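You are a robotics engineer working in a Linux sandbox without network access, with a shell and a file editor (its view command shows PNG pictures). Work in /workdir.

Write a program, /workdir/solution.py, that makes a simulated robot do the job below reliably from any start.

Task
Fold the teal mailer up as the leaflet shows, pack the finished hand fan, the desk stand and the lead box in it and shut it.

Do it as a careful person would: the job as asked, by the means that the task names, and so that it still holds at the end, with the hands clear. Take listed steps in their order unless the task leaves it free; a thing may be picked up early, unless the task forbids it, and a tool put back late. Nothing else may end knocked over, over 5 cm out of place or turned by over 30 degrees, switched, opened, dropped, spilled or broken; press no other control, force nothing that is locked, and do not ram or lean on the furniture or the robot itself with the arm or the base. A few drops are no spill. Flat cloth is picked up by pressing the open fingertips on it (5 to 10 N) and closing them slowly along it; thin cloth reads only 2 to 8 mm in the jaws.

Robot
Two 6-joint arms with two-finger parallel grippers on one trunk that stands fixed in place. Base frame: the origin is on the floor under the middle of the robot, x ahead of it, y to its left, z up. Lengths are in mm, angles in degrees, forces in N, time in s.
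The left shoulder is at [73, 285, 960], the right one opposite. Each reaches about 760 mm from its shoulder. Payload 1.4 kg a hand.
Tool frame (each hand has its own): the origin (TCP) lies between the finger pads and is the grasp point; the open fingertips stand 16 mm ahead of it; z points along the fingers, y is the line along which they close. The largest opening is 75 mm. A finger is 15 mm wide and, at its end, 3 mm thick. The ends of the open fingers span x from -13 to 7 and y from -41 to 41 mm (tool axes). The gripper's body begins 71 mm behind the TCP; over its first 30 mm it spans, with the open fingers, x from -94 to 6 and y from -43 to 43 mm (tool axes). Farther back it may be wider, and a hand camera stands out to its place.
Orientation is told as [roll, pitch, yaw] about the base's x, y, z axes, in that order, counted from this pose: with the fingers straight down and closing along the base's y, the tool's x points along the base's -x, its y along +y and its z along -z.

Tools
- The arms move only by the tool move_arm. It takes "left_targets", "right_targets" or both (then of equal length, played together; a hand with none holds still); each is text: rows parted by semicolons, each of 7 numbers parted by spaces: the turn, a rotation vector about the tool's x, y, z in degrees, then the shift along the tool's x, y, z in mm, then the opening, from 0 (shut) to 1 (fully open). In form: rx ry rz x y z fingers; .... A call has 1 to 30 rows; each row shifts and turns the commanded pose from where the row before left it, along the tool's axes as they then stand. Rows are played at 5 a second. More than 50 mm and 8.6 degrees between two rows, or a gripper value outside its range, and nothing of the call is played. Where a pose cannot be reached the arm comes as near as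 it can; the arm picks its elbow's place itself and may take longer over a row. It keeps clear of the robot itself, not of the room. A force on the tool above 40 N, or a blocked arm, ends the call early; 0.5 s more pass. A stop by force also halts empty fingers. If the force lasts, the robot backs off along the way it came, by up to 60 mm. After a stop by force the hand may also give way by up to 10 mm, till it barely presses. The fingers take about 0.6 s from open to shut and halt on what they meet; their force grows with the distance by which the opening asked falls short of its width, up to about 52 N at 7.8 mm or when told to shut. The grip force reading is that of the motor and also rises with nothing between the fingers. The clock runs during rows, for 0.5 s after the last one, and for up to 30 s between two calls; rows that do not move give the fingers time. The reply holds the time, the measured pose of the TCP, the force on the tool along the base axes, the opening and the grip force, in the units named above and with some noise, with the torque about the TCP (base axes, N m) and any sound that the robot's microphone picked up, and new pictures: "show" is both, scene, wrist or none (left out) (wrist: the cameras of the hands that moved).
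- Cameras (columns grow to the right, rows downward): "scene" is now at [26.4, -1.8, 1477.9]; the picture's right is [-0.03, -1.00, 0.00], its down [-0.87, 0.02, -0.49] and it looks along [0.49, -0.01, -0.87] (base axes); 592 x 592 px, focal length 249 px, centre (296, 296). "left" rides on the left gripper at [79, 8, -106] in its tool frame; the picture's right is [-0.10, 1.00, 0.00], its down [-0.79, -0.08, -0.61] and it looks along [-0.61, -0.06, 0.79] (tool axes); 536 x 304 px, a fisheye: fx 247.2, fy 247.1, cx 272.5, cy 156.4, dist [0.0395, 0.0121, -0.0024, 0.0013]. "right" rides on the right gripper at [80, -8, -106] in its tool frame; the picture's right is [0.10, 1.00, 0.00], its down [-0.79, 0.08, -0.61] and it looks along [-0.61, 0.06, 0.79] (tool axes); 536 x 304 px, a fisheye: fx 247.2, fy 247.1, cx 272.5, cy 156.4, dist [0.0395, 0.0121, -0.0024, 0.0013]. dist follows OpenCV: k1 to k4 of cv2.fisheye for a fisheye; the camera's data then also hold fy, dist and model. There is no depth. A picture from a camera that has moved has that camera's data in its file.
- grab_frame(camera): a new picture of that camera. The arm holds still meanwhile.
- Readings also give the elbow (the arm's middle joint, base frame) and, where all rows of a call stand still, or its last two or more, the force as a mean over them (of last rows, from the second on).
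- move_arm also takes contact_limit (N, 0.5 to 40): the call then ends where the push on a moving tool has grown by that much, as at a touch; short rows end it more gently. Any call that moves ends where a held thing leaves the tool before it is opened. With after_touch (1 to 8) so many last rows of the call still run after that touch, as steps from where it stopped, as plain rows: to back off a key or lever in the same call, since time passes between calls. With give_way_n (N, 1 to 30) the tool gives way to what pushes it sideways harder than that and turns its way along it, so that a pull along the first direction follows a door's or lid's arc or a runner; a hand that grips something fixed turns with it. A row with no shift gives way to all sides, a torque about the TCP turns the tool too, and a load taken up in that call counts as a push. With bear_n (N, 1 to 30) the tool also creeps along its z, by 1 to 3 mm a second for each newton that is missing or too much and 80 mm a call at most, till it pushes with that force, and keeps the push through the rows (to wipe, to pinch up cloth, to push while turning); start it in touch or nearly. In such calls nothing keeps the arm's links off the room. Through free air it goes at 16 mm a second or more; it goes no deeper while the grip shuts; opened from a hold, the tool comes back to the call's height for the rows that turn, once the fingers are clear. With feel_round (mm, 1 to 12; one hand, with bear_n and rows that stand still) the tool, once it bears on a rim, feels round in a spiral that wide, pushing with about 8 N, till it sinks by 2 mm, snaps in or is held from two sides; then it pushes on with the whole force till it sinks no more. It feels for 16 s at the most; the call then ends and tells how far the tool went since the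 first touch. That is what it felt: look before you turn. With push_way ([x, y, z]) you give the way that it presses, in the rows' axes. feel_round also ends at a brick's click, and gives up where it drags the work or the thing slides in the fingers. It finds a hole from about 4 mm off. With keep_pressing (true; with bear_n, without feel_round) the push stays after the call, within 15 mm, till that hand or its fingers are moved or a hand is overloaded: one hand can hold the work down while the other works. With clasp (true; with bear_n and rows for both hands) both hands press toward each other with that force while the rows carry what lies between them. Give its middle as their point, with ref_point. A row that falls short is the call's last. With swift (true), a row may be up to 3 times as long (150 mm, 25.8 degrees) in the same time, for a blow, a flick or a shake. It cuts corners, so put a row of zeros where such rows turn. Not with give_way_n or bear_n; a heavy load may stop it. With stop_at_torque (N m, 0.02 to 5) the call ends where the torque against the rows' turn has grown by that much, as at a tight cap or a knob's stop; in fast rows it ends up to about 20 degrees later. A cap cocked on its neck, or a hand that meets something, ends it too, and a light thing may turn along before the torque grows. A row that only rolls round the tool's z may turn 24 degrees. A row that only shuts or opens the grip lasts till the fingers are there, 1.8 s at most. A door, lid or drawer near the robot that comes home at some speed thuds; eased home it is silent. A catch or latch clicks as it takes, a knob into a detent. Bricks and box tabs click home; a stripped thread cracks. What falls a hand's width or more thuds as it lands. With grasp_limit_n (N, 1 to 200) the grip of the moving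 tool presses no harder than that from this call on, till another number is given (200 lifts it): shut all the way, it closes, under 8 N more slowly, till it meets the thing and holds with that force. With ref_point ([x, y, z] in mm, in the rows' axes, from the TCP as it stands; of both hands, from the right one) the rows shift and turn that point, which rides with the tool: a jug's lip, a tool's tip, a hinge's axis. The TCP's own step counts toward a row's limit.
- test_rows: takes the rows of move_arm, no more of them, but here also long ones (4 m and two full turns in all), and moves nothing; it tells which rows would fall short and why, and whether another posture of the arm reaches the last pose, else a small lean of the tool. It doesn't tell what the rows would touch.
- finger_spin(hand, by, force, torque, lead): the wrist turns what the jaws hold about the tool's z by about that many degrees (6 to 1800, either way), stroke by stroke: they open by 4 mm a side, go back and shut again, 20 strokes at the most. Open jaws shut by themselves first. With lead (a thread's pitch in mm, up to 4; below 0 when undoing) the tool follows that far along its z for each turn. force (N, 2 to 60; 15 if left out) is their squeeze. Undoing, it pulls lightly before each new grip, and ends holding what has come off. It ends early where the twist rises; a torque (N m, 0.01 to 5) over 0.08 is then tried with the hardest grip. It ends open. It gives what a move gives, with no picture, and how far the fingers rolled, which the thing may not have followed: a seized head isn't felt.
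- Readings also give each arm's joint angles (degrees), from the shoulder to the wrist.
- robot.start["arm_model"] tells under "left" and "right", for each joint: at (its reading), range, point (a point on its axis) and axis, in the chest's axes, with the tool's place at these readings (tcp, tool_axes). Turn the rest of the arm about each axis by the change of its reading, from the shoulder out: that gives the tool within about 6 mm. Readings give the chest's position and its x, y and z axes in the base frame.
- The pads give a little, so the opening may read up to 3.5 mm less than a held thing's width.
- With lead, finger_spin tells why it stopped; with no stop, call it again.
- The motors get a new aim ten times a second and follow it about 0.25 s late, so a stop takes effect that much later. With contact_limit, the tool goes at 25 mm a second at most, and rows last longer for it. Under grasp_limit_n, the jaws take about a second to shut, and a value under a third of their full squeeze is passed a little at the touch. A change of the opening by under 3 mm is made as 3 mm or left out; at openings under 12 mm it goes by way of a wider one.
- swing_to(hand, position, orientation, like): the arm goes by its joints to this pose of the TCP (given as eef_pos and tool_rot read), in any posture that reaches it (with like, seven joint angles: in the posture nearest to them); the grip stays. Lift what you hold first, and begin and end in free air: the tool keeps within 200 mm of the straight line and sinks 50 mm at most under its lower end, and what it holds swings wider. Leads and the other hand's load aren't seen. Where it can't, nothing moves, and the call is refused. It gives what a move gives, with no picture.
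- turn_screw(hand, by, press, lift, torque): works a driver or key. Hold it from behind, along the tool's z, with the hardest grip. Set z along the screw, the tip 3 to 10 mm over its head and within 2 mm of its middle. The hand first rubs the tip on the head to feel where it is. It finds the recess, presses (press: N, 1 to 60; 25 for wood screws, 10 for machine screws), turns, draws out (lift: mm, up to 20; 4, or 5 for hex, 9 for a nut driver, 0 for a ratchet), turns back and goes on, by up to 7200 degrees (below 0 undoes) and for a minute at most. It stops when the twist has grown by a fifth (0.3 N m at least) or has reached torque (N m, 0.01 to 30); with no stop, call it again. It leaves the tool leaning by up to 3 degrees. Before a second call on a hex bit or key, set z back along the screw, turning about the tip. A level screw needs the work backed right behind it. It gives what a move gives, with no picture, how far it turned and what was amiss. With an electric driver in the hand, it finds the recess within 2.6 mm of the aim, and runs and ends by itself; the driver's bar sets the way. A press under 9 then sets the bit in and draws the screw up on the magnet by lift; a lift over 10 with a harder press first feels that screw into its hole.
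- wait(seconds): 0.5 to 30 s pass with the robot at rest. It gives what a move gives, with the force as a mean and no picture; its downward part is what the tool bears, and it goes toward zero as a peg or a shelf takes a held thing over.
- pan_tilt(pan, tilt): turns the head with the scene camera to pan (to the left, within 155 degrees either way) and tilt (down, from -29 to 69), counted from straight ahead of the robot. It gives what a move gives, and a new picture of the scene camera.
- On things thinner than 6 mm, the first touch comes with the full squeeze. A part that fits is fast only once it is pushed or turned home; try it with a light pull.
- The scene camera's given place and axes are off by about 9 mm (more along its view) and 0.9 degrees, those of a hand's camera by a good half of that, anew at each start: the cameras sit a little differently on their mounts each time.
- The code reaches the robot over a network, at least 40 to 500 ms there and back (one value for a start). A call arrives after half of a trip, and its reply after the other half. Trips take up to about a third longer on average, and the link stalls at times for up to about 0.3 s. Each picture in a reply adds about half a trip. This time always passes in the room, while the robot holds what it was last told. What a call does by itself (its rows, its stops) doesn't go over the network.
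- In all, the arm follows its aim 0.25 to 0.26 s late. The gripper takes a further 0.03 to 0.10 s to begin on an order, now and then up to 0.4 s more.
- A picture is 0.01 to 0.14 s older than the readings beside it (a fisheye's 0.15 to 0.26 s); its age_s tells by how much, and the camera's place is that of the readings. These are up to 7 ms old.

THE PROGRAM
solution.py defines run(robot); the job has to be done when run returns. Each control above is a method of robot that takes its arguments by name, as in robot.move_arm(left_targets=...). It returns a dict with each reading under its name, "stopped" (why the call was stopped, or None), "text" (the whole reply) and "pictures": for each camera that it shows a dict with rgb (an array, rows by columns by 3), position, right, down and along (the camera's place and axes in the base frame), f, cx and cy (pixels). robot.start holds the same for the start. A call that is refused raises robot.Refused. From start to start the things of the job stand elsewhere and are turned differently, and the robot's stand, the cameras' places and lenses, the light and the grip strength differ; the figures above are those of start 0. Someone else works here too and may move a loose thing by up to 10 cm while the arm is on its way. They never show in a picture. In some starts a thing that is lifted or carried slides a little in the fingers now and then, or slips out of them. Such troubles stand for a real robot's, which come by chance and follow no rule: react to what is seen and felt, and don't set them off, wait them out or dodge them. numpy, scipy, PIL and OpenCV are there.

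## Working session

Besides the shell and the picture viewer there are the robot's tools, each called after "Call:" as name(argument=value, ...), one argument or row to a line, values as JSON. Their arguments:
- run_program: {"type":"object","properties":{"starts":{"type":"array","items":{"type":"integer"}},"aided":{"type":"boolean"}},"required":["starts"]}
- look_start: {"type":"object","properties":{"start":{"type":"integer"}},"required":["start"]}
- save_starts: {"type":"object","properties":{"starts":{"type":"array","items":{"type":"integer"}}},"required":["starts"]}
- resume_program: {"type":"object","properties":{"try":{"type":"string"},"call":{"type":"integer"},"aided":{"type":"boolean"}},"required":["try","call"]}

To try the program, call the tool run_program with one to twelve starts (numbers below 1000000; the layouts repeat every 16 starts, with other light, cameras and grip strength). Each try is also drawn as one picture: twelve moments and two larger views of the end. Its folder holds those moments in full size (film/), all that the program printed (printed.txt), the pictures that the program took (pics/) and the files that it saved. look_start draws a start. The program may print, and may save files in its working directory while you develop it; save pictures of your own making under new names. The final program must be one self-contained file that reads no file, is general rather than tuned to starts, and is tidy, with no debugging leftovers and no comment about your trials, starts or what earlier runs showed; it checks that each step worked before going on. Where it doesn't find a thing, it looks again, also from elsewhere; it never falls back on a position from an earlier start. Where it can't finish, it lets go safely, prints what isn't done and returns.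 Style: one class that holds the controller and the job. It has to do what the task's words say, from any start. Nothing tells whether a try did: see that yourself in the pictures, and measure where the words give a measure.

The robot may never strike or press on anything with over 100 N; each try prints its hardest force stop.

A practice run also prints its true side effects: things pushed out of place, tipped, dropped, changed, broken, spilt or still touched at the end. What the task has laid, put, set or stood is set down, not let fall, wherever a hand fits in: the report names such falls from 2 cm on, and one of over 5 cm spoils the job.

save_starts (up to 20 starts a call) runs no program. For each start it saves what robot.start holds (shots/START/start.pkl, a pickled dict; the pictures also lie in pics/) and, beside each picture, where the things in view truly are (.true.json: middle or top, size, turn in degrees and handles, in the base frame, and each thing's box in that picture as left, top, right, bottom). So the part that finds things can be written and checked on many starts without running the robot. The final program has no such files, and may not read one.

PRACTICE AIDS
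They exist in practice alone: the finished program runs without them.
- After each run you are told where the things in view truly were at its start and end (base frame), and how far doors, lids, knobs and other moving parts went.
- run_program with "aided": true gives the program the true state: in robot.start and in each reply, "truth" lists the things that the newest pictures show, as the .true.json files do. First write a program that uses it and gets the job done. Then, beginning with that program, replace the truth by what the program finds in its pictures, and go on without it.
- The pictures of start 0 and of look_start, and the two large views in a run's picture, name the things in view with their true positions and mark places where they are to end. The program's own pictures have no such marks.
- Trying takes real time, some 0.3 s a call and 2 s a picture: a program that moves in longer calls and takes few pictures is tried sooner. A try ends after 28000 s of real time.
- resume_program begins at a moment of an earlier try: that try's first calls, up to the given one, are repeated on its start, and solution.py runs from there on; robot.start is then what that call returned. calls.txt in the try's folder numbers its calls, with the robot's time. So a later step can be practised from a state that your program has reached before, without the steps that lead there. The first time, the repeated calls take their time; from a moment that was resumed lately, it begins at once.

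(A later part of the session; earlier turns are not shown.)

```bash
cd /workdir; wc -l dev/*.py
```

```text
   49 dev/base.py
   54 dev/cl.py
   84 dev/ctl.py
   53 dev/dbg.py
   24 dev/e1.py
    5 dev/e10.py
   12 dev/e11.py
    3 dev/e12.py
   15 dev/e13.py
   13 dev/e2.py
   15 dev/e3.py
   27 dev/e4.py
   25 dev/e5.py
   15 dev/e6.py
   23 dev/e7.py
   22 dev/e8.py
   20 dev/e9.py
   78 dev/fit0.py
   37 dev/fit1.py
   26 dev/fitf.py
   21 dev/fitk.py
   14 dev/fitk2.py
  170 dev/g0.py
  330 dev/g1.py
  175 dev/g2.py
   16 dev/geo.py
    6 dev/jq.py
   23 dev/kin.py
    9 dev/mk.py
   37 dev/plan.py
   23 dev/sheet.py
  104 dev/sim.py
   12 dev/summ.py
   16 dev/t.py
   10 dev/t_ik.py
   17 dev/tips.py
   23 dev/vis.py
 1606 total
```

```bash
cd /workdir; cat dev/g0.py dev/g1.py
```

```text
"""Fold the teal mailer, pack the fan, the desk stand and the lead box in it, and shut it.

Lengths are in mm and angles in degrees.  The box frame has its origin on the table under the
middle of the mailer's floor, x toward the lid, y to the left and z up.
"""
import math

import cv2
import numpy as np
from scipy.ndimage import map_coordinates
from scipy.spatial.transform import Rotation

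HANDS = ('left', 'right')
SIDE = {'left': 1, 'right': -1}
OTHER = {'left': 'right', 'right': 'left'}
X, Y, Z = np.eye(3)
TIP, OUTER_TIP = (0, 0, 16), (0, 37.5, 16)                   # spots of the left tool
DOWN = np.diag([-1.0, 1.0, -1.0])
TABLE = 740.0
CARD = 3.0

JOINT_RANGE = np.array([[-148, 173], [-88, 118], [2, 175], [-88, 88], [2, 178], [-118, 118]], float)
STIFFNESS = np.radians([75, 75, 75, 14, 12, 10])            # N m per degree
FRICTION = np.array([[0.27, 0.2, 0.15, 1.1, 0.75, 0.9],      # degrees that a moving joint trails,
                     [0, 0.26, 0.32, 1.0, 0, 0]])           # and how that grows with its load

# One half of the flat blank's outline, from the thumb notch round to the middle of the tuck flap.
OUTLINE = [(-128.3, 10), (-128.3, 109.8), (-125.8, 109.8), (-125.8, 144), (-112, 170), (-70, 170),
           (-65.5, 170), (-65.5, 179.5), (-61.5, 179.5), (-59, 249), (59, 249), (61.5, 179.5),
           (65.5, 179.5), (65.5, 170), (70, 170), (112, 170), (125.8, 144), (125.8, 109.8),
           (129, 109.8), (129, 101.7), (133, 101.7), (137.5, 116), (147, 131), (165, 147.5),
           (185, 158), (228, 158), (249, 101.7), (253.7, 101.7), (253.7, 98), (297, 98), (308, 93),
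           (312, 83), (312, 0)]
BLANK = np.array(OUTLINE + [(x, -y) for x, y in OUTLINE[-2::-1]], float)


class Failed(Exception):
    """A step of the job could not be done."""


def vec(*values):
    return np.array(values, float)


def unit(v):
    return np.asarray(v, float) / np.linalg.norm(v)


def turn(axis, degrees):
    return Rotation.from_rotvec(unit(axis) * math.radians(degrees)).as_matrix()


def from_rotvec(degrees):
    return Rotation.from_rotvec(np.radians(degrees)).as_matrix()


def to_rotvec(matrix):
    return np.degrees(Rotation.from_matrix(matrix).as_rotvec())


def sind(degrees):
    return math.sin(math.radians(degrees))


def cosd(degrees):
    return math.cos(math.radians(degrees))


def slant(tilt, toward=0.0):
    """The lean of a hand that is tilted outward and then swung round toward the robot."""
    return tilt * cosd(toward), tilt * sind(toward), -toward


def leaning(out, near=0.0, yaw=0.0):
    """The left tool's axes when it leans outward and toward the robot, with its camera turned outward."""
    return from_rotvec(vec(-out, -near, 0)) @ turn(Z, -yaw) @ DOWN


def forward(hand, q):
    """The TCP's place and axes at these six joint angles, and the Jacobian there (m, rad)."""
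    s = SIDE[hand]
    points = np.array([[60, 0, 960], [80, 0, 960], [80, 0, 1224], [325, 0, 1284], [399, 0, 1284],
                       [399, 0, 1284]], float) + 300 * s * Y
    axes = np.array([-s * Z, Y, Y, Y, s * Z, -s * X])
    turns = from_rotvec(axes * (q - vec(0, 0, 90, 0, 90, 0))[:, None])
    R, p = np.eye(3), np.zeros(3)
    for i in range(6):
        shift = points[i] - turns[i] @ points[i]
        points[i], axes[i] = R @ points[i] + p, R @ axes[i]
        p, R = R @ shift + p, R @ turns[i]
    p = R @ vec(565.3, 300 * s, 1240) + p
    return p, R @ np.column_stack([-Z, Y, X]), np.vstack([np.cross(axes, p - points).T / 1000, axes.T])


def inverse(hand, p, R):
    """The six joint angles for a pose of the TCP, or None where it is out of reach."""
    s = SIDE[hand]
    wrist = p - 166.3 * R[:, 2] - 44 * R[:, 0] - vec(60, 300 * s, 960)
    yaw = math.atan2(wrist[1], wrist[0])
    ahead, across = vec(math.cos(yaw), math.sin(yaw), 0), vec(-math.sin(yaw), math.cos(yaw), 0)
    pitch = math.atan2(-R[2, 2], R[:, 2] @ ahead)
    link = ahead * math.cos(pitch) - Z * math.sin(pitch)
    reach, height = (wrist - 74 * link) @ ahead - 20, (wrist - 74 * link)[2]
    upper, fore, span = 264.0, math.hypot(245, 60), math.hypot(reach, height)
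    if not upper - fore < span < upper + fore:
        return None
    lift = math.atan2(height, reach) + math.acos((upper ** 2 + span ** 2 - fore ** 2) / (2 * upper * span))
    slope = math.atan2(height - upper * math.sin(lift), reach - upper * math.cos(lift)) - math.atan2(60, 245)
    level = np.cross(across, link)
    roll = math.atan2(R[:, 0] @ np.cross(R[:, 2], level), R[:, 0] @ level)
    swing = math.asin(np.clip(R[:, 2] @ across, -1, 1))
    bend = (pitch + slope + math.pi) % (2 * math.pi) - math.pi
    return np.degrees([-s * yaw, math.pi / 2 - lift, lift - slope, bend, math.pi / 2 + s * swing, -s * roll])


def slack(hand, p, R):
    """How many degrees the nearest joint is from the end of its range at a pose."""
    q = inverse(hand, p, R)
    if q is None:
        return -99.0
    return float(min((q - JOINT_RANGE[:, 0]).min(), (JOINT_RANGE[:, 1] - q).min(), q[2] - 22))


def within_reach(hand, p, R):
    """This pose, or the nearest one that the arm reaches by leaning the tool about its fingertips."""
    across = np.cross(Z, p - vec(60, 300 * SIDE[hand], 0))
    for lean in sorted(range(-40, 41, 2), key=abs):
        leaned = turn(across, lean) @ R
        place = p + 16 * (R - leaned)[:, 2]
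        if slack(hand, place, leaned) > 3:
            return place, leaned
    raise Failed(f'the {hand} hand cannot reach {np.round(p)}')


def project(picture, place, axes, points):
    """Pixels of points for a camera at this place, with these axes (right, down, along)."""
    d = (points - place) @ axes
    if 'dist' not in picture:
        return d[..., :2] / np.maximum(d[..., 2:], 1.0) * picture['f'] + vec(picture['cx'], picture['cy'])
    r = np.hypot(d[..., 0], d[..., 1]) + 1e-9
    t = np.arctan2(r, d[..., 2])
    bent = t * np.polyval([*picture['dist'][::-1], 1], np.minimum(t, 1.5) ** 2)
    return d[..., :2] * (bent / r)[..., None] * vec(picture['f'], picture['fy']) + vec(picture['cx'], picture['cy'])


def sample(image, pixels):
    return map_coordinates(image, [pixels[..., 1] - 0.5, pixels[..., 0] - 0.5], order=1, cval=np.nan)


def colours(picture):
    """How teal, how bright and how blue each pixel is."""
    r, g, b = np.moveaxis(cv2.GaussianBlur(picture['rgb'].astype(np.float32), (0, 0), 0.7), -1, 0)
    return (g - r) / (g + r + 20), (r + g + b) / 3, (b - g) / (b + g + 20)


def camera_axes(picture):
    u, _, v = np.linalg.svd(np.column_stack([picture['right'], picture['down'], picture['along']]))
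    return u @ v


def along_polygon(corners, spacing):
    """Points along a polygon's longer sides, and the sides' directions there."""
    points, ways = [], []
    for a, b in zip(corners[:-1], corners[1:]):
        count = int(np.linalg.norm(b - a) / spacing - 0.4)
        points += [a + (b - a) * (i + 0.5) / count for i in range(count)]
        ways += [unit(b - a)] * max(count, 0)
    return np.array(points), np.array(ways)


class MailerJob:
    def __init__(self, robot):
        self.robot = robot
        self.reading = robot.start
        self.command = {hand: self.read_pose(hand) for hand in HANDS}
        self.goal = dict(self.command)
        self.opening = {hand: min(1.0, self.reading[hand + '_opening'] / 75) for hand in HANDS}
        self.heading = {hand: np.zeros(6) for hand in HANDS}
        self.push = {hand: np.zeros(3) for hand in HANDS}
        self.trim = {hand: np.zeros(6) for hand in HANDS}
        self.error = {hand: np.zeros(24) for hand in HANDS}
        self.origin, self.yaw = vec(350, 0, TABLE), 0.0
        self.head = None

    # ------------------------------------------------------------------ the arms

    def call(self, control, **arguments):
        reply = getattr(self.robot, control)(**arguments)
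        if 'left_eef_pos' in reply:
            self.reading = reply
        return reply

    def read_pose(self, hand):
        angles = Rotation.from_euler('xyz', self.reading[hand + '_tool_rot'], degrees=True)
        return vec(*self.reading[hand + '_eef_pos']), angles.as_matrix() @ DOWN

    def read_joints(self, hand):
        q = inverse(hand, *self.read_pose(hand))
        return np.delete(vec(*self.reading[hand + '_joint angles']), 2) if q is None else q

    @staticmethod
    def weight_torque(hand, q):
        """The torque that a kilogram at the hand's middle puts on each joint."""
        _, R, J = forward(hand, q)
        return -9.81 * (J[2] + np.cross(J[3:].T, R @ vec(-0.04, 0, -0.11))[:, 2])

    def trail(self, hand, q):
        """By how much friction holds each joint back from its command."""
        return (FRICTION[0] + FRICTION[1] * np.abs(self.weight_torque(hand, q))) * self.heading[hand]

    def misreading(self, hand, q):
        """By how much the joints truly stand off their readings: an offset and a sag."""
        return self.error[hand][:6] + self.error[hand][6:12] * self.weight_torque(hand, q)

    def pose(self, hand):
        """Where the TCP truly is."""
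        q = self.read_joints(hand)
        return forward(hand, q + self.misreading(hand, q))[:2]

    def joints_for(self, hand, p, R):
        """The readings at which the TCP truly has this pose."""
        q = inverse(hand, *within_reach(hand, p, R))
        return q - self.misreading(hand, q - self.misreading(hand, q))

    def swing(self, hand, p, R):
        """Go to a pose through free air, which also makes the commanded pose known."""
        q = self.joints_for(hand, p, R)
        self.heading[hand] = np.sign(q - self.read_joints(hand))
        self.command[hand] = forward(hand, q + self.trail(hand, q))[:2]
        angles = Rotation.from_matrix(self.command[hand][1] @ DOWN).as_euler('xyz', degrees=True)
        self.call('swing_to', hand=hand, position=self.command[hand][0].tolist(), orientation=angles.tolist(),
                  like=np.insert(q, 2, 0).tolist())
        self.goal[hand], self.push[hand], self.trim[hand] = (p, R), np.zeros(3), np.zeros(6)

    def move(self, left=None, right=None, step=25.0, show=None, **options):
        """Take one hand or both through waypoints (place, axes, opening, force on the work).

        What a waypoint leaves out stays as it is.  Each joint is led by what friction and the
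        force will hold it back.
        """
        ways = {}
        for hand, way in (('left', left), ('right', right)):
            if way is not None:
                ways[hand] = [(*self.goal[hand], self.opening[hand], self.push[hand])]
                for point in way:
                    point = (*point, None, None, None, None)[:4]
                    ways[hand].append(tuple(old if new is None else new for old, new in zip(ways[hand][-1], point)))
        rows = {hand: [] for hand in ways}
        for i in range(1, max(map(len, ways.values()))):
            legs = {hand: (way[min(i, len(way)) - 1], way[min(i, len(way) - 1)]) for hand, way in ways.items()}
            count = max(max(np.linalg.norm(b[0] - a[0] + 2 * (b[3] - a[3])) / step,
                            np.linalg.norm(to_rotvec(a[1].T @ b[1])) / 6.5, 1) for a, b in legs.values())
            for hand, (a, b) in legs.items():
                spin = to_rotvec(a[1].T @ b[1])
                rows[hand] += [(a[0] + t * (b[0] - a[0]), a[1] @ from_rotvec(t * spin), b[2], a[3] + t * (b[3] - a[3]))
                               for t in np.linspace(0, 1, math.ceil(count - 1e-6) + 1)[1:]]
        total = len(next(iter(rows.values())))
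        for first in range(0, total, 24):
            aims = {hand: [self.aim(hand, *row) for row in rows[hand][first:first + 24]] for hand in ways}
            last = first + 24 >= total
            reply = self.play(aims, **options, **({'show': show} if show and last else {}))
            if reply['stopped']:
                break
        return reply

    def aim(self, hand, p, R, opening, push):
        """The pose to command so that the hand comes to (p, R) and pushes with this force."""
        q = self.joints_for(hand, p, R)
        change = q - self.joints_for(hand, *self.goal[hand])
        self.heading[hand] = np.clip(self.heading[hand] + change / 0.15, -1, 1)
        self.goal[hand], self.opening[hand], self.push[hand] = (p, R), opening, push
        _, _, J = forward(hand, q)
        torque = J.T @ np.r_[push, np.cross(R[:, 2] * 0.016, push)]
        q = q + self.trail(hand, q) + torque / STIFFNESS + self.trim[hand]
        return (*forward(hand, np.clip(q, JOINT_RANGE[:, 0] + 1, JOINT_RANGE[:, 1] - 1))[:2], opening)

    def play(self, aims, **options):
        """Send commanded poses as rows, halving those that are too long for one row."""
        texts = {hand: [] for hand in aims}
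        for i in range(len(next(iter(aims.values())))):
            parts = max(max(np.linalg.norm(aims[hand][i][0] - self.command[hand][0]) / 48,
                            np.linalg.norm(to_rotvec(self.command[hand][1].T @ aims[hand][i][1])) / 8.4, 1)
                        for hand in aims)
            parts = math.ceil(parts)
            for hand in aims:
                (p0, R0), (p1, R1, opening) = self.command[hand], aims[hand][i]
                spin = to_rotvec(R0.T @ R1) / parts
                for k in range(parts):
                    shift = (R0 @ from_rotvec(spin * k)).T @ (p1 - p0) / parts
                    texts[hand].append(' '.join(f'{v:.3f}' for v in (*spin, *shift, opening)))
                self.command[hand] = (p1, R1)
        for first in range(0, len(texts[hand]), 30):
            reply = self.call('move_arm', **{h + '_targets': '; '.join(texts[h][first:first + 30]) for h in aims},
                              **options)
            if reply['stopped'] or 'short' in reply['text']:
                for h in aims:
                    self.command[h], self.goal[h] = self.read_pose(h), self.pose(h)
                    self.push[h], self.trim[h], self.heading[h] = np.zeros(3), np.zeros(6), np.zeros(6)
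                return dict(reply, stopped=reply['stopped'] or 'fell short')
        return reply

    def settle(self, *hands, within=1.5, tries=3):
        """Take out what is left of the joints' lag while the hands are in free air."""
        for _ in range(tries):
            late = [h for h in hands if np.linalg.norm(self.pose(h)[0] - self.goal[h][0]) > within]
            if not late:
                return
            for hand in late:
                lag = self.joints_for(hand, *self.goal[hand]) - self.read_joints(hand)
                far = np.abs(lag) > vec(0.08, 0.08, 0.1, 0.2, 0.2, 0.4)
                onward = far & (lag * self.heading[hand] > 0.9 * np.abs(lag))
                self.trim[hand] = np.clip(self.trim[hand] + np.where(onward, lag, 0), -2, 2)
                self.heading[hand] = np.where(far, np.sign(lag), self.heading[hand])
            self.move(**{hand: [()] for hand in late})

    # ------------------------------------------------------------------ frames

    def axes(self):
        return turn(Z, self.yaw)

    def to_base(self, point):
        return self.origin + np.asarray(point, float) @ self.axes().T

    def to_box(self, point):
        return (point - self.origin) @ self.axes()

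    def at(self, point, R, opening=None, push=(0, 0, 0), spot=(0, 0, 16)):
        """The waypoint that puts a spot of the tool at a point of the box frame."""
        R = self.axes() @ R
        return self.to_base(point) - R @ vec(*spot), R, opening, self.axes() @ vec(*push)

    def where(self, hand, spot=(0, 0, 16)):
        p, R = self.pose(hand)
        return self.to_box(p + R @ vec(*spot))

    # ------------------------------------------------------------------ the cameras

    def shot(self, camera, reply=None):
        """A picture, with the camera's calibrated place and axes added to it."""
        reply = reply or self.call('grab_frame', camera=camera)
        picture = dict(reply['pictures'][camera], name=camera)
        picture['teal'], picture['bright'], picture['blue'] = colours(picture)
        place, axes = vec(*picture['position']), camera_axes(picture)
        if camera == 'scene':
            picture['view'] = self.head or (place, axes)
        else:
            p, R = self.read_pose(camera)
            picture['joints'], picture['mount'] = self.read_joints(camera), (R.T @ (place - p), R.T @ axes)
            picture['view'] = self.hand_view(picture, self.error[camera])
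        return picture

    def hand_view(self, picture, error):
        hand, q = picture['name'], picture['joints']
        p, R, _ = forward(hand, q + error[:6] + error[6:12] * self.weight_torque(hand, q))
        return p + R @ (picture['mount'][0] + error[12:15]), R @ from_rotvec(error[15:18]) @ picture['mount'][1]

    def find_blank(self, picture):
        """Place the flat blank by laying its shape over the teal on the table."""
        cell = 4.0
        xs, ys = np.arange(-60, 980, cell), np.arange(-640, 640, cell)
        ground = np.stack(np.broadcast_arrays(xs[:, None], ys[None], TABLE), -1)
        teal = ((picture['teal'] > 0.12) & (picture['blue'] < 0.09)).astype(np.float32)
        teal = np.nan_to_num(sample(teal, project(picture, *picture['view'], ground)))
        best = (0.0,)
        for yaw in range(-70, 71, 2):
            shape = np.zeros((190, 190), np.float32)
            corners = (BLANK @ turn(Z, yaw)[:2, :2].T / cell + 95)[:, ::-1]
            cv2.fillPoly(shape, [np.round(corners * 16).astype(np.int32)], 1, shift=4)
            shape = (2 * shape - cv2.dilate(shape, np.ones((9, 9)))) / shape.sum()
            score = cv2.filter2D(teal, -1, shape, borderType=cv2.BORDER_CONSTANT)
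            i, j = np.unravel_index(score.argmax(), score.shape)
            best = max(best, (score[i, j], xs[i], ys[j], yaw))
        if best[0] < 0.7:
            return False
        self.origin, self.yaw = vec(best[1], best[2], TABLE), float(best[3])
        return True

    def fit_blank(self, picture):
        """The camera's place and axes in the box frame, from the flat blank's outline.

        Also gives the weight matrix of that estimate; None where too little of the outline shows.
        """
        points, ways = along_polygon(np.c_[BLANK, np.full(len(BLANK), CARD)], 6)
        outward = np.cross(Z, ways)
        place, axes = self.to_box(picture['view'][0]), self.axes().T @ picture['view'][1]
        spread = vec(20, 20, 20, 5, 5, 5) if picture['name'] != 'scene' else vec(15, 15, 15, 2, 2, 2)

        def pixels(x, p):
            return project(picture, place + x[:3], from_rotvec(x[3:]) @ axes, p)

        x = np.zeros(6)
        for reach in (30, 25, 20, 12, 8, 5, 4, 3) if picture['name'] != 'scene' else (8, 5, 3, 3):
            uv = pixels(x, points)
            normal = (pixels(x, points + ways) - uv)[:, ::-1] * vec(1, -1)
            normal /= np.linalg.norm(normal, axis=1)[:, None]
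            normal *= np.sign(np.sum(normal * (pixels(x, points + outward) - uv), 1))[:, None]
            s = np.arange(-reach - 3, reach + 3.1, 0.5)
            line = uv[:, None] + s[None, :, None] * normal[:, None]
            teal, bright = sample(picture['teal'], line), sample(picture['bright'], line)
            border = (teal[:, :-12] > 0.13) & (teal[:, 12:] < 0.04) & (bright[:, 12:] > 0.9 * bright[:, :-12])
            drop = np.nan_to_num(np.where(border, teal[:, 4:-8] - teal[:, 8:-4], 0))
            drop *= np.exp(-0.5 * (s[6:-6] / reach) ** 2)
            good = drop.max(1) > 0.03
            if good.sum() < 40:
                return None
            first = drop.argmax(1)[good]
            across = np.take_along_axis(teal[good], first[:, None] + np.arange(13), 1)
            share = np.clip((across - across[:, -1:]) / (across[:, :1] - across[:, -1:]), 0, 1).sum(1)
            found = uv[good] + (s[first] + 0.5 * share - 0.25)[:, None] * normal[good]
            prior = (reach / 3 / spread) ** 2
            for _ in range(4):
                miss = np.array([np.sum((pixels(x + 0.01 * d, points[good]) - found) * normal[good], 1)
                                 for d in np.vstack([np.zeros(6), np.eye(6)])])
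                slope, weight = (miss[1:] - miss[0]) / 0.01, 1 / (1 + (4 * miss[0] / reach) ** 2)
                information = (slope * weight) @ slope.T + np.diag(prior)
                x = x - np.linalg.solve(information, slope @ (weight * miss[0]) + prior * x)
        if np.median(np.abs(miss[0])) > 0.8:
            return None
        return place + x[:3], from_rotvec(x[3:]) @ axes, information

    @staticmethod
    def find_fingertips(pictures):
        """The pixels of the two open fingertips: the ends of what is dark in all of the pictures."""
        green = np.percentile([p['rgb'][..., 1] for p in pictures], 70, axis=0).astype(np.float32)
        green = cv2.resize(cv2.GaussianBlur(green, (0, 0), 0.6), None, fx=4, fy=4, interpolation=cv2.INTER_CUBIC)
        tips = []
        for sign in (-1, 1):
            u, v = np.round(4 * project(pictures[0], *pictures[0]['mount'], vec(7, 39 * sign, 16))).astype(int)
            window = green[v - 100:v + 200, u - 130:u + 130]
            dark = window < (np.percentile(window, 3) + np.percentile(window, 65)) / 2
            _, labels = cv2.connectedComponents(dark.astype(np.uint8))
            finger = np.bincount(labels[-1][labels[-1] > 0], minlength=1).argmax()
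            rows, columns = np.nonzero((labels == finger) & dark)
            if not len(rows) or rows.min() == 0:
                return None
            tips.append(vec(columns[rows < rows.min() + 6].mean() + 0.5 + u - 130, rows.min() + v - 100) / 4)
        return np.array(tips)

    def solve_calibration(self, sights, tips):
        """Fit both arms' misreadings, their cameras' mounts and the blank's place to the sights."""
        spread = np.r_[1, 2.5, 2.5, 3, 1.5, 2, 0.01, 0.6, 0.5, 0.6, 0.6, 0.1, 4, 4, 5, 0.4, 0.4, 0.4]
        usual = np.r_[np.zeros(6), 0, 0.3, 0, 0.9, 0.6, 0, np.zeros(6)]
        loose = np.diag(vec(1.0, 1.0, 1.0, 0.2, 0.2, 0.2) ** 2)
        weights = [np.linalg.cholesky(np.linalg.inv(np.linalg.inv(fit[2]) + loose)).T for _, fit in sights]

        def misses(x):
            errors = {'left': x[:18], 'right': x[18:36]}
            origin, axes = vec(x[36], x[37], TABLE), turn(Z, x[38])
            out = [(errors[hand] - usual) / spread for hand in HANDS]
            for (picture, fit), weight in zip(sights, weights):
                hand = picture['name']
                place, view = picture['view'] if hand == 'scene' else self.hand_view(picture, errors[hand])
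                miss = np.r_[(place - origin) @ axes - fit[0], to_rotvec(axes.T @ view @ fit[1].T)]
                out.append(miss / vec(7, 7, 8, 0.7, 0.7, 0.7) if hand == 'scene' else weight @ miss)
            for hand in HANDS:
                picture = next(p for p, _ in sights if p['name'] == hand)
                place, view = picture['mount'][0] + errors[hand][12:15], from_rotvec(errors[hand][15:18])
                seen = project(picture, place, view @ picture['mount'][1], np.array([[7, -39, 16], [7, 39, 16]]))
                out.append((seen - tips[hand]).ravel() / 0.5)
            return np.concatenate(out)

        x = np.r_[self.error['left'][:18], self.error['right'][:18], self.origin[:2], self.yaw]
        for _ in range(3):
            miss = misses(x)
            slope = np.array([misses(x + 0.01 * d) - miss for d in np.eye(len(x))]) / 0.01
            x = x - np.linalg.solve(slope @ slope.T, slope @ miss)
        self.error = {'left': x[:18], 'right': x[18:36]}
        self.origin, self.yaw = vec(x[36], x[37], TABLE), x[38]
        return misses(x)[36:]

    def park(self, *hands):
        self.move(**{hand: [(vec(240, 430 * SIDE[hand], 960), DOWN, 1.0, np.zeros(3))] for hand in hands}, step=45)

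    def calibrate(self):
        """Find the blank and use it as the target that calibrates the arms and all three cameras."""
        for hand in HANDS:
            self.swing(hand, vec(240, 430 * SIDE[hand], 960), DOWN)
        scene = self.shot('scene', self.call('pan_tilt', pan=0, tilt=58))
        if not self.find_blank(scene):
            raise Failed('the mailer was not found')
        sights, tips = [(scene, self.fit_blank(scene))], {}
        views = [((-10, 150, 90), 10, 0, 0), ((20, 120, 60), 45, 30, 0), ((60, 130, 90), 85, 0, 25),
                 ((150, 60, 70), 30, 0, -25), ((40, 10, 100), 50, -20, 10), ((0, 190, 50), 0, 35, -10)]
        for hand in HANDS:
            s, pictures = SIDE[hand], []
            for (x, y, z), yaw, inward, ahead in views:
                R = turn(X, -s * inward) @ turn(Y, -ahead) @ turn(Z, -s * yaw) @ DOWN
                point = self.to_base((x, s * y, z)) - 16 * R[:, 2]
                if slack(hand, point, R) > 8:
                    self.move(**{hand: [(point, R, 1.0), ()]}, step=45)
                    pictures.append(self.shot(hand))
            self.park(hand)
            tips[hand] = self.find_fingertips(pictures)
            sights += [(p, fit) for p in pictures for fit in [self.fit_blank(p)] if fit]
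        miss = self.solve_calibration(sights, tips)
        self.head = self.to_base(sights[0][1][0]), self.axes() @ sights[0][1][1]
        self.goal = {hand: self.pose(hand) for hand in HANDS}
        self.debug('calibrated', len(sights), np.round(np.std(miss), 2), np.round(np.abs(miss).max(), 2), self.origin, self.yaw)
```

```bash
cd /workdir; cat dev/g2.py dev/dbg.py dev/e12.py dev/mk.py
```

```text
    # ------------------------------------------------------------------ hand poses in the box frame

    def way(self, hand, point, lean, opening=None, push=(0, 0, 0), spot=TIP):
        """A waypoint that is told as for the left hand, and mirrored for the right one.

        The lean is (outward, toward the robot, camera turned outward); the spot of the tool
        comes to the point.
        """
        mirror = vec(1, SIDE[hand], 1)
        R = lean if np.ndim(lean) == 2 else leaning(*lean)
        return self.at(mirror * point, R * mirror * mirror[:, None], opening, mirror * push, mirror * spot)

    def go(self, hand, *points, **options):
        return self.move(**{hand: [self.way(hand, *point) for point in points]}, **options)

    def hold(self, hand, point, lean, force=11):
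        """Press the box's floor down with the shut fingertips."""
        x, y = point
        self.go(hand, ((x, y + 40, 100), lean, 0), step=40)
        self.land(hand, (x, y, 3), lean, 0, TIP)
        self.go(hand, ((x, y, 3), lean, 0, (0, 0, -force)), step=6)
        self.held = hand, (x, y), lean

    def let_go(self):
        hand, (x, y), lean = self.held
        self.go(hand, ((x, y, 3), lean), ((x, y + 40, 100), lean), step=35)
        self.held = None

    def land(self, hand, point, lean, opening, spot, force=4):
        """Bring a spot of the tool down on what lies at a point, slowly at the end."""
        point, free = vec(*point), (0, 0, 0)
        self.go(hand, (point + 28 * Z, lean, opening, free, spot), step=22)
        self.go(hand, (point + 11 * Z, lean, opening, free, spot), step=9)
        self.go(hand, (point, lean, opening, (0, 0, -force), spot), step=3.5)

    def lift_edge(self, hand, hinge, outward, length, lean, opening, spot, force, angle):
        """Raise a flat panel to an angle by a fingertip that presses on its cut edge."""
        def way(a, push, beyond=0.0):
            return hinge + (length + beyond) * (outward * cosd(a) + Z * sind(a)), lean, opening, push, spot

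        self.land(hand, way(0, 0, 8)[0], lean, opening, spot, 1.5)
        self.go(hand, way(0, -force[0] * outward - 1 * Z), step=3.5)
        self.go(hand, *[way(a, -np.interp(a, (0, angle), force) * outward + Z * min(a / 8, 1.5))
                        for a in np.linspace(0, angle, 9)[1:]], step=4)
        self.note_step(f'edge {angle}', hand, spot)
        return way

    def pry(self, hand, hinge, outward, length, lean, spot, force):
        """Bend a flat panel so that it stays a little off the table and a fingertip gets under it."""
        way = self.lift_edge(hand, hinge, outward, length, lean, 1, spot, (force, 0.75 * force), 28)
        self.call('wait', seconds=1)
        self.go(hand, way(20, -0.5 * force * outward), way(12, (0, 0, 0), 12), step=6)
        self.note_step('left', hand, spot)

    def carry(self, x, y, yaw, grips):
        """Slide the mailer to a place with both hands, which are on it at the given waypoints."""
        def spots():
            return np.array([self.to_base(self.where(hand))[:2] for hand in HANDS])

        first, start = spots(), np.r_[self.origin[:2], self.yaw]
        aim = now = start
        for _ in range(3):
            rest = vec(x, y, yaw) - now
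            if np.linalg.norm(rest * (1, 1, 3)) < 6:
                break
            ways = {hand: [] for hand in HANDS}
            for *place, self.yaw in np.linspace(aim, aim + rest, 2 + int(abs(rest[2]) / 6))[1:]:
                self.origin = vec(*place, TABLE)
                for hand in HANDS:
                    p, R, opening, push = self.way(hand, *grips[hand])
                    drag = p - (ways[hand] or [self.goal[hand]])[-1][0]
                    ways[hand].append((p, R, opening, push + 3.5 * drag / (np.linalg.norm(drag) + 2)))
            self.move(**ways, step=10)
            aim, last = aim + rest, spots()
            spin = np.angle(complex(*(last[1] - last[0])) / complex(*(first[1] - first[0])), deg=True)
            now = np.r_[last.mean(0) + turn(Z, spin)[:2, :2] @ (start[:2] - first.mean(0)), start[2] + spin]
            self.debug('carried', now)
        self.origin, self.yaw = vec(*now[:2], TABLE), now[2]
        self.move(**{hand: [self.way(hand, *grips[hand])] for hand in HANDS}, step=10)

    def both(self, *points, **options):
        return self.move(**{hand: [self.way(hand, *point) for point in points] for hand in HANDS}, **options)

    def slide_box(self, x, y, yaw=0.0, half=150):
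        """Slide the mailer over the table under the shut fingertips of both hands."""
        lean = (20, 5, 85)
        self.both(((-15, half + 50, 110), lean, 0), step=40)
        self.both(((-15, half, 30), lean), step=22)
        self.both(((-15, half, 14), lean), step=9)
        press = ((-15, half, 3), lean, 0, (0, 0, -5))
        self.both(press, step=3.5)
        self.carry(x, y, yaw, {hand: press for hand in HANDS})
        self.note_step('slid', 'left')
        self.both(((-15, half, 3), lean), ((-15, half + 50, 110), lean), step=25)

    def relax(self, hand):
        """Take the hand's present pose as its goal, so that it no longer pulls."""
        self.move(**{hand: [(*self.pose(hand), None, np.zeros(3))]})

    def raise_back_wall(self, hand):
        """Take the lid by one of its wings and bend the back wall well past upright."""
        other = OTHER[hand]

        def way(wall, wing, twist, opening=0.0, push=(0, 0, 0), back=0.0):
            R = turn(Z, -twist) @ turn(X, -90) @ DOWN
            point = vec(0, 101.7, 0) + turn(X, wing) @ (vec(134, 36, 0) - back * R[:, 2])
            T = turn(Y, -wall)
            return vec(64, 0, 1.5) + T @ point, T @ turn(X, wing) @ R, opening, push, (0, 0, 4)

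        def bent(wall, twist, down=0.0):
            wing = np.interp(wall, (20, 45, 65, 90, 110), (58, 45, 30, 0, -3) if twist < 10 else (35, 30, 15, -3, -8))
            force = min(wall / 25, 2 + wall / 60)
            return way(wall, wing, twist, push=force * vec(-sind(wall), 0, cosd(wall)) - down * Z)

        self.hold(other, (190, 70), (25, 15, 60))
        twist = np.interp(self.origin[0], (315, 385), (-12, -20))
        hinge, steep = vec(204, 101.7, 0), way(0, 73, twist)[1]
        self.go(hand, ((195, 170, 70), steep, 1, (0, 0, 0), OUTER_TIP), step=40)
        self.pry(hand, hinge, Y, 56.3, steep, OUTER_TIP, 8)
        self.lift_edge(hand, hinge, Y, 54, steep, 0.4, (0, 15, 16), (5, 1), 48)
        self.go(hand, way(0, 58, twist, 0.2, back=20), way(0, 58, twist, 0.2), way(0, 58, twist, 0.2), step=6)
        self.note_step('in', hand)
        self.go(hand, way(0, 58, twist), way(0, 58, twist))
        self.note_step('pinch', hand)
        if self.reading[hand + '_opening'] < 1:
            raise Failed('no wing')
        self.let_go()
        self.hold(other, (25, 46), (19, 20, 87))
        for part in np.split(np.linspace(5, 57, 12), 2):
            self.go(hand, *[bent(wall, twist) for wall in part], step=12)
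            self.note_step(f'bw {part[-1]:.0f}', hand)
        self.call('wait', seconds=3)
        self.go(hand, way(45, 35, twist), way(45, 35, twist, 0.16), way(45, 35, twist, 0.16), way(47, 32, 22, 0.16), way(47, 32, 22), way(47, 32, 22), step=10)
        self.note_step('regrip', hand)
        self.go(hand, *[bent(wall, 22, wall / 12) for wall in range(50, 86, 5)], step=10)
        self.origin = self.origin + (self.pose(hand)[0] - self.goal[hand][0]) * (1, 1, 0)
        self.go(hand, way(85, 5, 22, push=(-1.5, 0, -7)), step=10)
        self.let_go()
        self.note_step('alone', hand)
        for part in np.array_split(np.arange(88, 144, 5), 2):
            self.go(hand, *[way(wall, np.interp(wall, (85, 110), (5, -8)), 22, push=(-1.5, 0, -7)) for wall in part], step=10)
            self.note_step(f'bw {part[-1]:.0f}', hand)
        self.call('wait', seconds=5)
        self.note_step('held', hand)
        self.go(hand, *[way(wall, -8, 22) for wall in (143, 130, 115, 100, 86)], step=15)
        self.note_step('back', hand)
        self.go(hand, way(86, 0, 22, 0.3), way(86, 0, 22, 0.3), way(86, 0, 22, 0.3, back=70), ((20, 270, 150), (35, 5, 20)))
        self.note_step('let go', hand)

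    def raise_front_wall(self, hand):
        """Pry the front wall up and push it well past upright with one fingertip."""
        hinge, lean, wide, narrow = vec(-64, 54, 0), (38, 17, 90), (7, -37.5, 16), (7, -15, 16)
        self.hold(OTHER[hand], (26, 48), (31, 20, 96), 13)
        self.go(hand, ((-130, 90, 110), lean, 1, (0, 0, 0), wide), step=40)
        self.pry(hand, hinge, -X, 64.3, lean, wide, 9)
        self.lift_edge(hand, hinge, -X, 62, lean, 0.4, narrow, (6, 2), 55)

        def way(a, radius, force, inward=0.0):
            radial, normal = vec(-cosd(a), 0, sind(a)), vec(sind(a), 0, cosd(a))
            return hinge + radius * radial - 1.5 * normal + 1.5 * Z, lean, 0.4, force * normal - inward * radial, narrow

        self.go(hand, way(65, 54, 2.5, 1), way(75, 48, 3, 2), way(88, 48, 3.5, 1), step=8)
        self.note_step('fw 88', hand, narrow)
        tip = self.where(hand, vec(*narrow) * (1, SIDE[hand], 1))
        radius = np.clip(np.hypot(tip[0] + 64, tip[2]), 40, 58)
        for part in np.split(np.linspace(95, 145, 6), 2):
            self.go(hand, *[way(a, radius, (a + 50) / 0.6 / radius, 1) for a in part], step=8)
            self.note_step(f'fw {part[-1]}', hand, narrow)
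        self.call('wait', seconds=5)
        self.note_step('pressed', hand, narrow)
        self.go(hand, *[way(a, radius, 0) for a in (145, 125, 105, 85)], ((-75, 60, 110), lean, 0.4, (0, 0, 0), narrow), step=15)
        self.go(hand, ((-70, 240, 140), lean), step=40)
        self.let_go()
        self.note_step('front wall', hand)
import pickle, time, base64
np.set_printoptions(precision=1, suppress=True, linewidth=200)
_log=open('log.txt','w')
def print(*a):
    _log.write(' '.join(map(str,a))+'\n'); _log.flush()
KEEP=None
class Dev(MailerJob):
    ncall=0
    def __init__(s,robot,state=None):
        s.truth={}; s.rec=[]; s.snaps={}
        super().__init__(robot); s.note(robot.start)
        if state:
            s.__dict__.update(pickle.loads(base64.b64decode(state)))
    def note(s,r):
        for t in r.get('truth') or []: s.truth[t['name'].replace('teal mailer ','')]=dict(t,t=r.get('t'),n=s.ncall+1)
    def snap(s):
        s.snaps[s.ncall]=pickle.dumps({k:v for k,v in s.__dict__.items() if k not in('robot','reading','rec','snaps')})
    def call(s,control,**a):
        r=super().call(control,**a); s.note(r); s.ncall+=1
        extra=[l for l in r['text'].split('\n') if not l.startswith(('t:','left_','right_','chest','head','left joints','right joints','stops so far'))]
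        if r.get('stopped') or (extra and control!='grab_frame'): print('  #',s.ncall,control,extra or r.get('stopped'))
        s.rec.append(dict(n=s.ncall,control=control,args=a,cmd=dict(s.command),goal=dict(s.goal),push=dict(s.push),heading=dict(s.heading),r={k:v for k,v in r.items() if k!='pictures'},pics={k:{a:b for a,b in v.items() if a!='rgb'} for k,v in r.get('pictures',{}).items()},box=(s.origin,s.yaw)))
        if (r.get('stopped') and 'force' in r['stopped'] or 'out of reach' in r['text']) and not getattr(s,'tough',0): raise RuntimeError('stop')
        return r
    def mark(s,tag):
        s.snap(); print('== MARK',tag,'call',s.ncall,'t',s.reading['t'])
    def save(s):
        pickle.dump(dict(rec=s.rec,snaps=s.snaps),open('rec.pkl','wb'))
    def ang(s,tag=''):
        t=s.reading['t']; m=s.truth.get('teal mailer')
        if not m: return
        short=lambda n:''.join(w[0] for w in n.split())
        print(f'[{s.ncall}]',tag,'| box',*(int(v) for v in m['centre']),int(m['yaw']+90),m['tilt'],' '.join(f"{short(n)}={v['now']:.0f}" for n,v in sorted(s.truth.items()) if 'now' in v and v['t']==t and abs(v['now'])>=1))
    def rep(s,h,spot=(0,0,16)):
        p,R=s.pose(h); g,G=s.goal[h]
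        return f"{h[0]} {s.where(h,spot)} e={s.axes().T@(p+R@vec(*spot)-g-G@vec(*spot))} r={np.linalg.norm(to_rotvec(R@G.T)):.1f} F={s.axes().T@vec(*s.reading[h+'_wrist_force'])} o={s.reading[h+'_opening']}"
    def note_step(s,tag,hand,spot=(0,0,16),cam=None):
        s.call('grab_frame',camera='scene'); n=s.ncall
        if cam or getattr(s,'wrist',0): s.call('grab_frame',camera=hand)
        m=s.truth['teal mailer']; short=lambda n:''.join(w[0] for w in n.split()).replace('llw','lwing').replace('rlw','rwing')
        t=s.reading['t']
        print(f"[{n} {t:.0f}s] {tag}:",s.rep(hand,vec(*spot)*vec(1,SIDE[hand],1)),'| box',*(int(v) for v in m['centre']),int(m['yaw']+90),m['tilt'],' '.join(f"{short(k)}={v['now']:.0f}" for k,v in sorted(s.truth.items()) if 'now' in v and v.get('n',0)>=n and abs(v['now'])>=2))
    def debug(s,*a): print(*a)
    def truebox(s):
        m=s.truth['teal mailer']; s.origin=vec(*m['centre'][:2],TABLE)+getattr(s,'dO',0); s.yaw=m['yaw']+90+getattr(s,'dY',0)
    def tie(s):
        m=s.truth['teal mailer']; s.dO=s.origin-vec(*m['centre'][:2],TABLE); s.dY=s.yaw-m['yaw']-90; print('tie',s.dO,s.dY)
def run(robot):
    s=Dev(robot,globals().get('STATE'))
    try: exp(s)
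    except Exception:
        import traceback,sys; e=sys.exc_info(); print('EXC',repr(e[1]),[f'{f.name}:{f.lineno}' for f in traceback.extract_tb(e[2])])
    s.mark('end'); s.save()
def exp(s):
    s.slide_box(405,0,0); s.note_step('slid','left'); print(s.origin,s.yaw); s.truebox(); s.mark('slid')
    s.raise_front_wall('left'); s.truebox(); s.mark('fw')
#!/usr/bin/env python3
# mk.py exp.py [run_dir call]  -> builds a development solution.py
import sys,pickle,base64,glob
src=''.join(open(f).read() for f in sorted(glob.glob('/workdir/dev/g[0-8].py')))+open('/workdir/dev/dbg.py').read()+'\n'+open('/workdir/dev/'+sys.argv[1]).read()
if len(sys.argv)>2:
    run=sorted(glob.glob(f'/workdir/runs/{sys.argv[2]}*'))[0]
    sn=pickle.load(open(run+'/rec.pkl','rb'))['snaps']; n=int(sys.argv[3]) if len(sys.argv)>3 else max(sn)
    src+='\nSTATE=%r\n'%base64.b64encode(sn[n]).decode(); print(run.split('/')[-1],'call',n)
open('/workdir/solution.py','w').write(src); compile(src,'s','exec')
```

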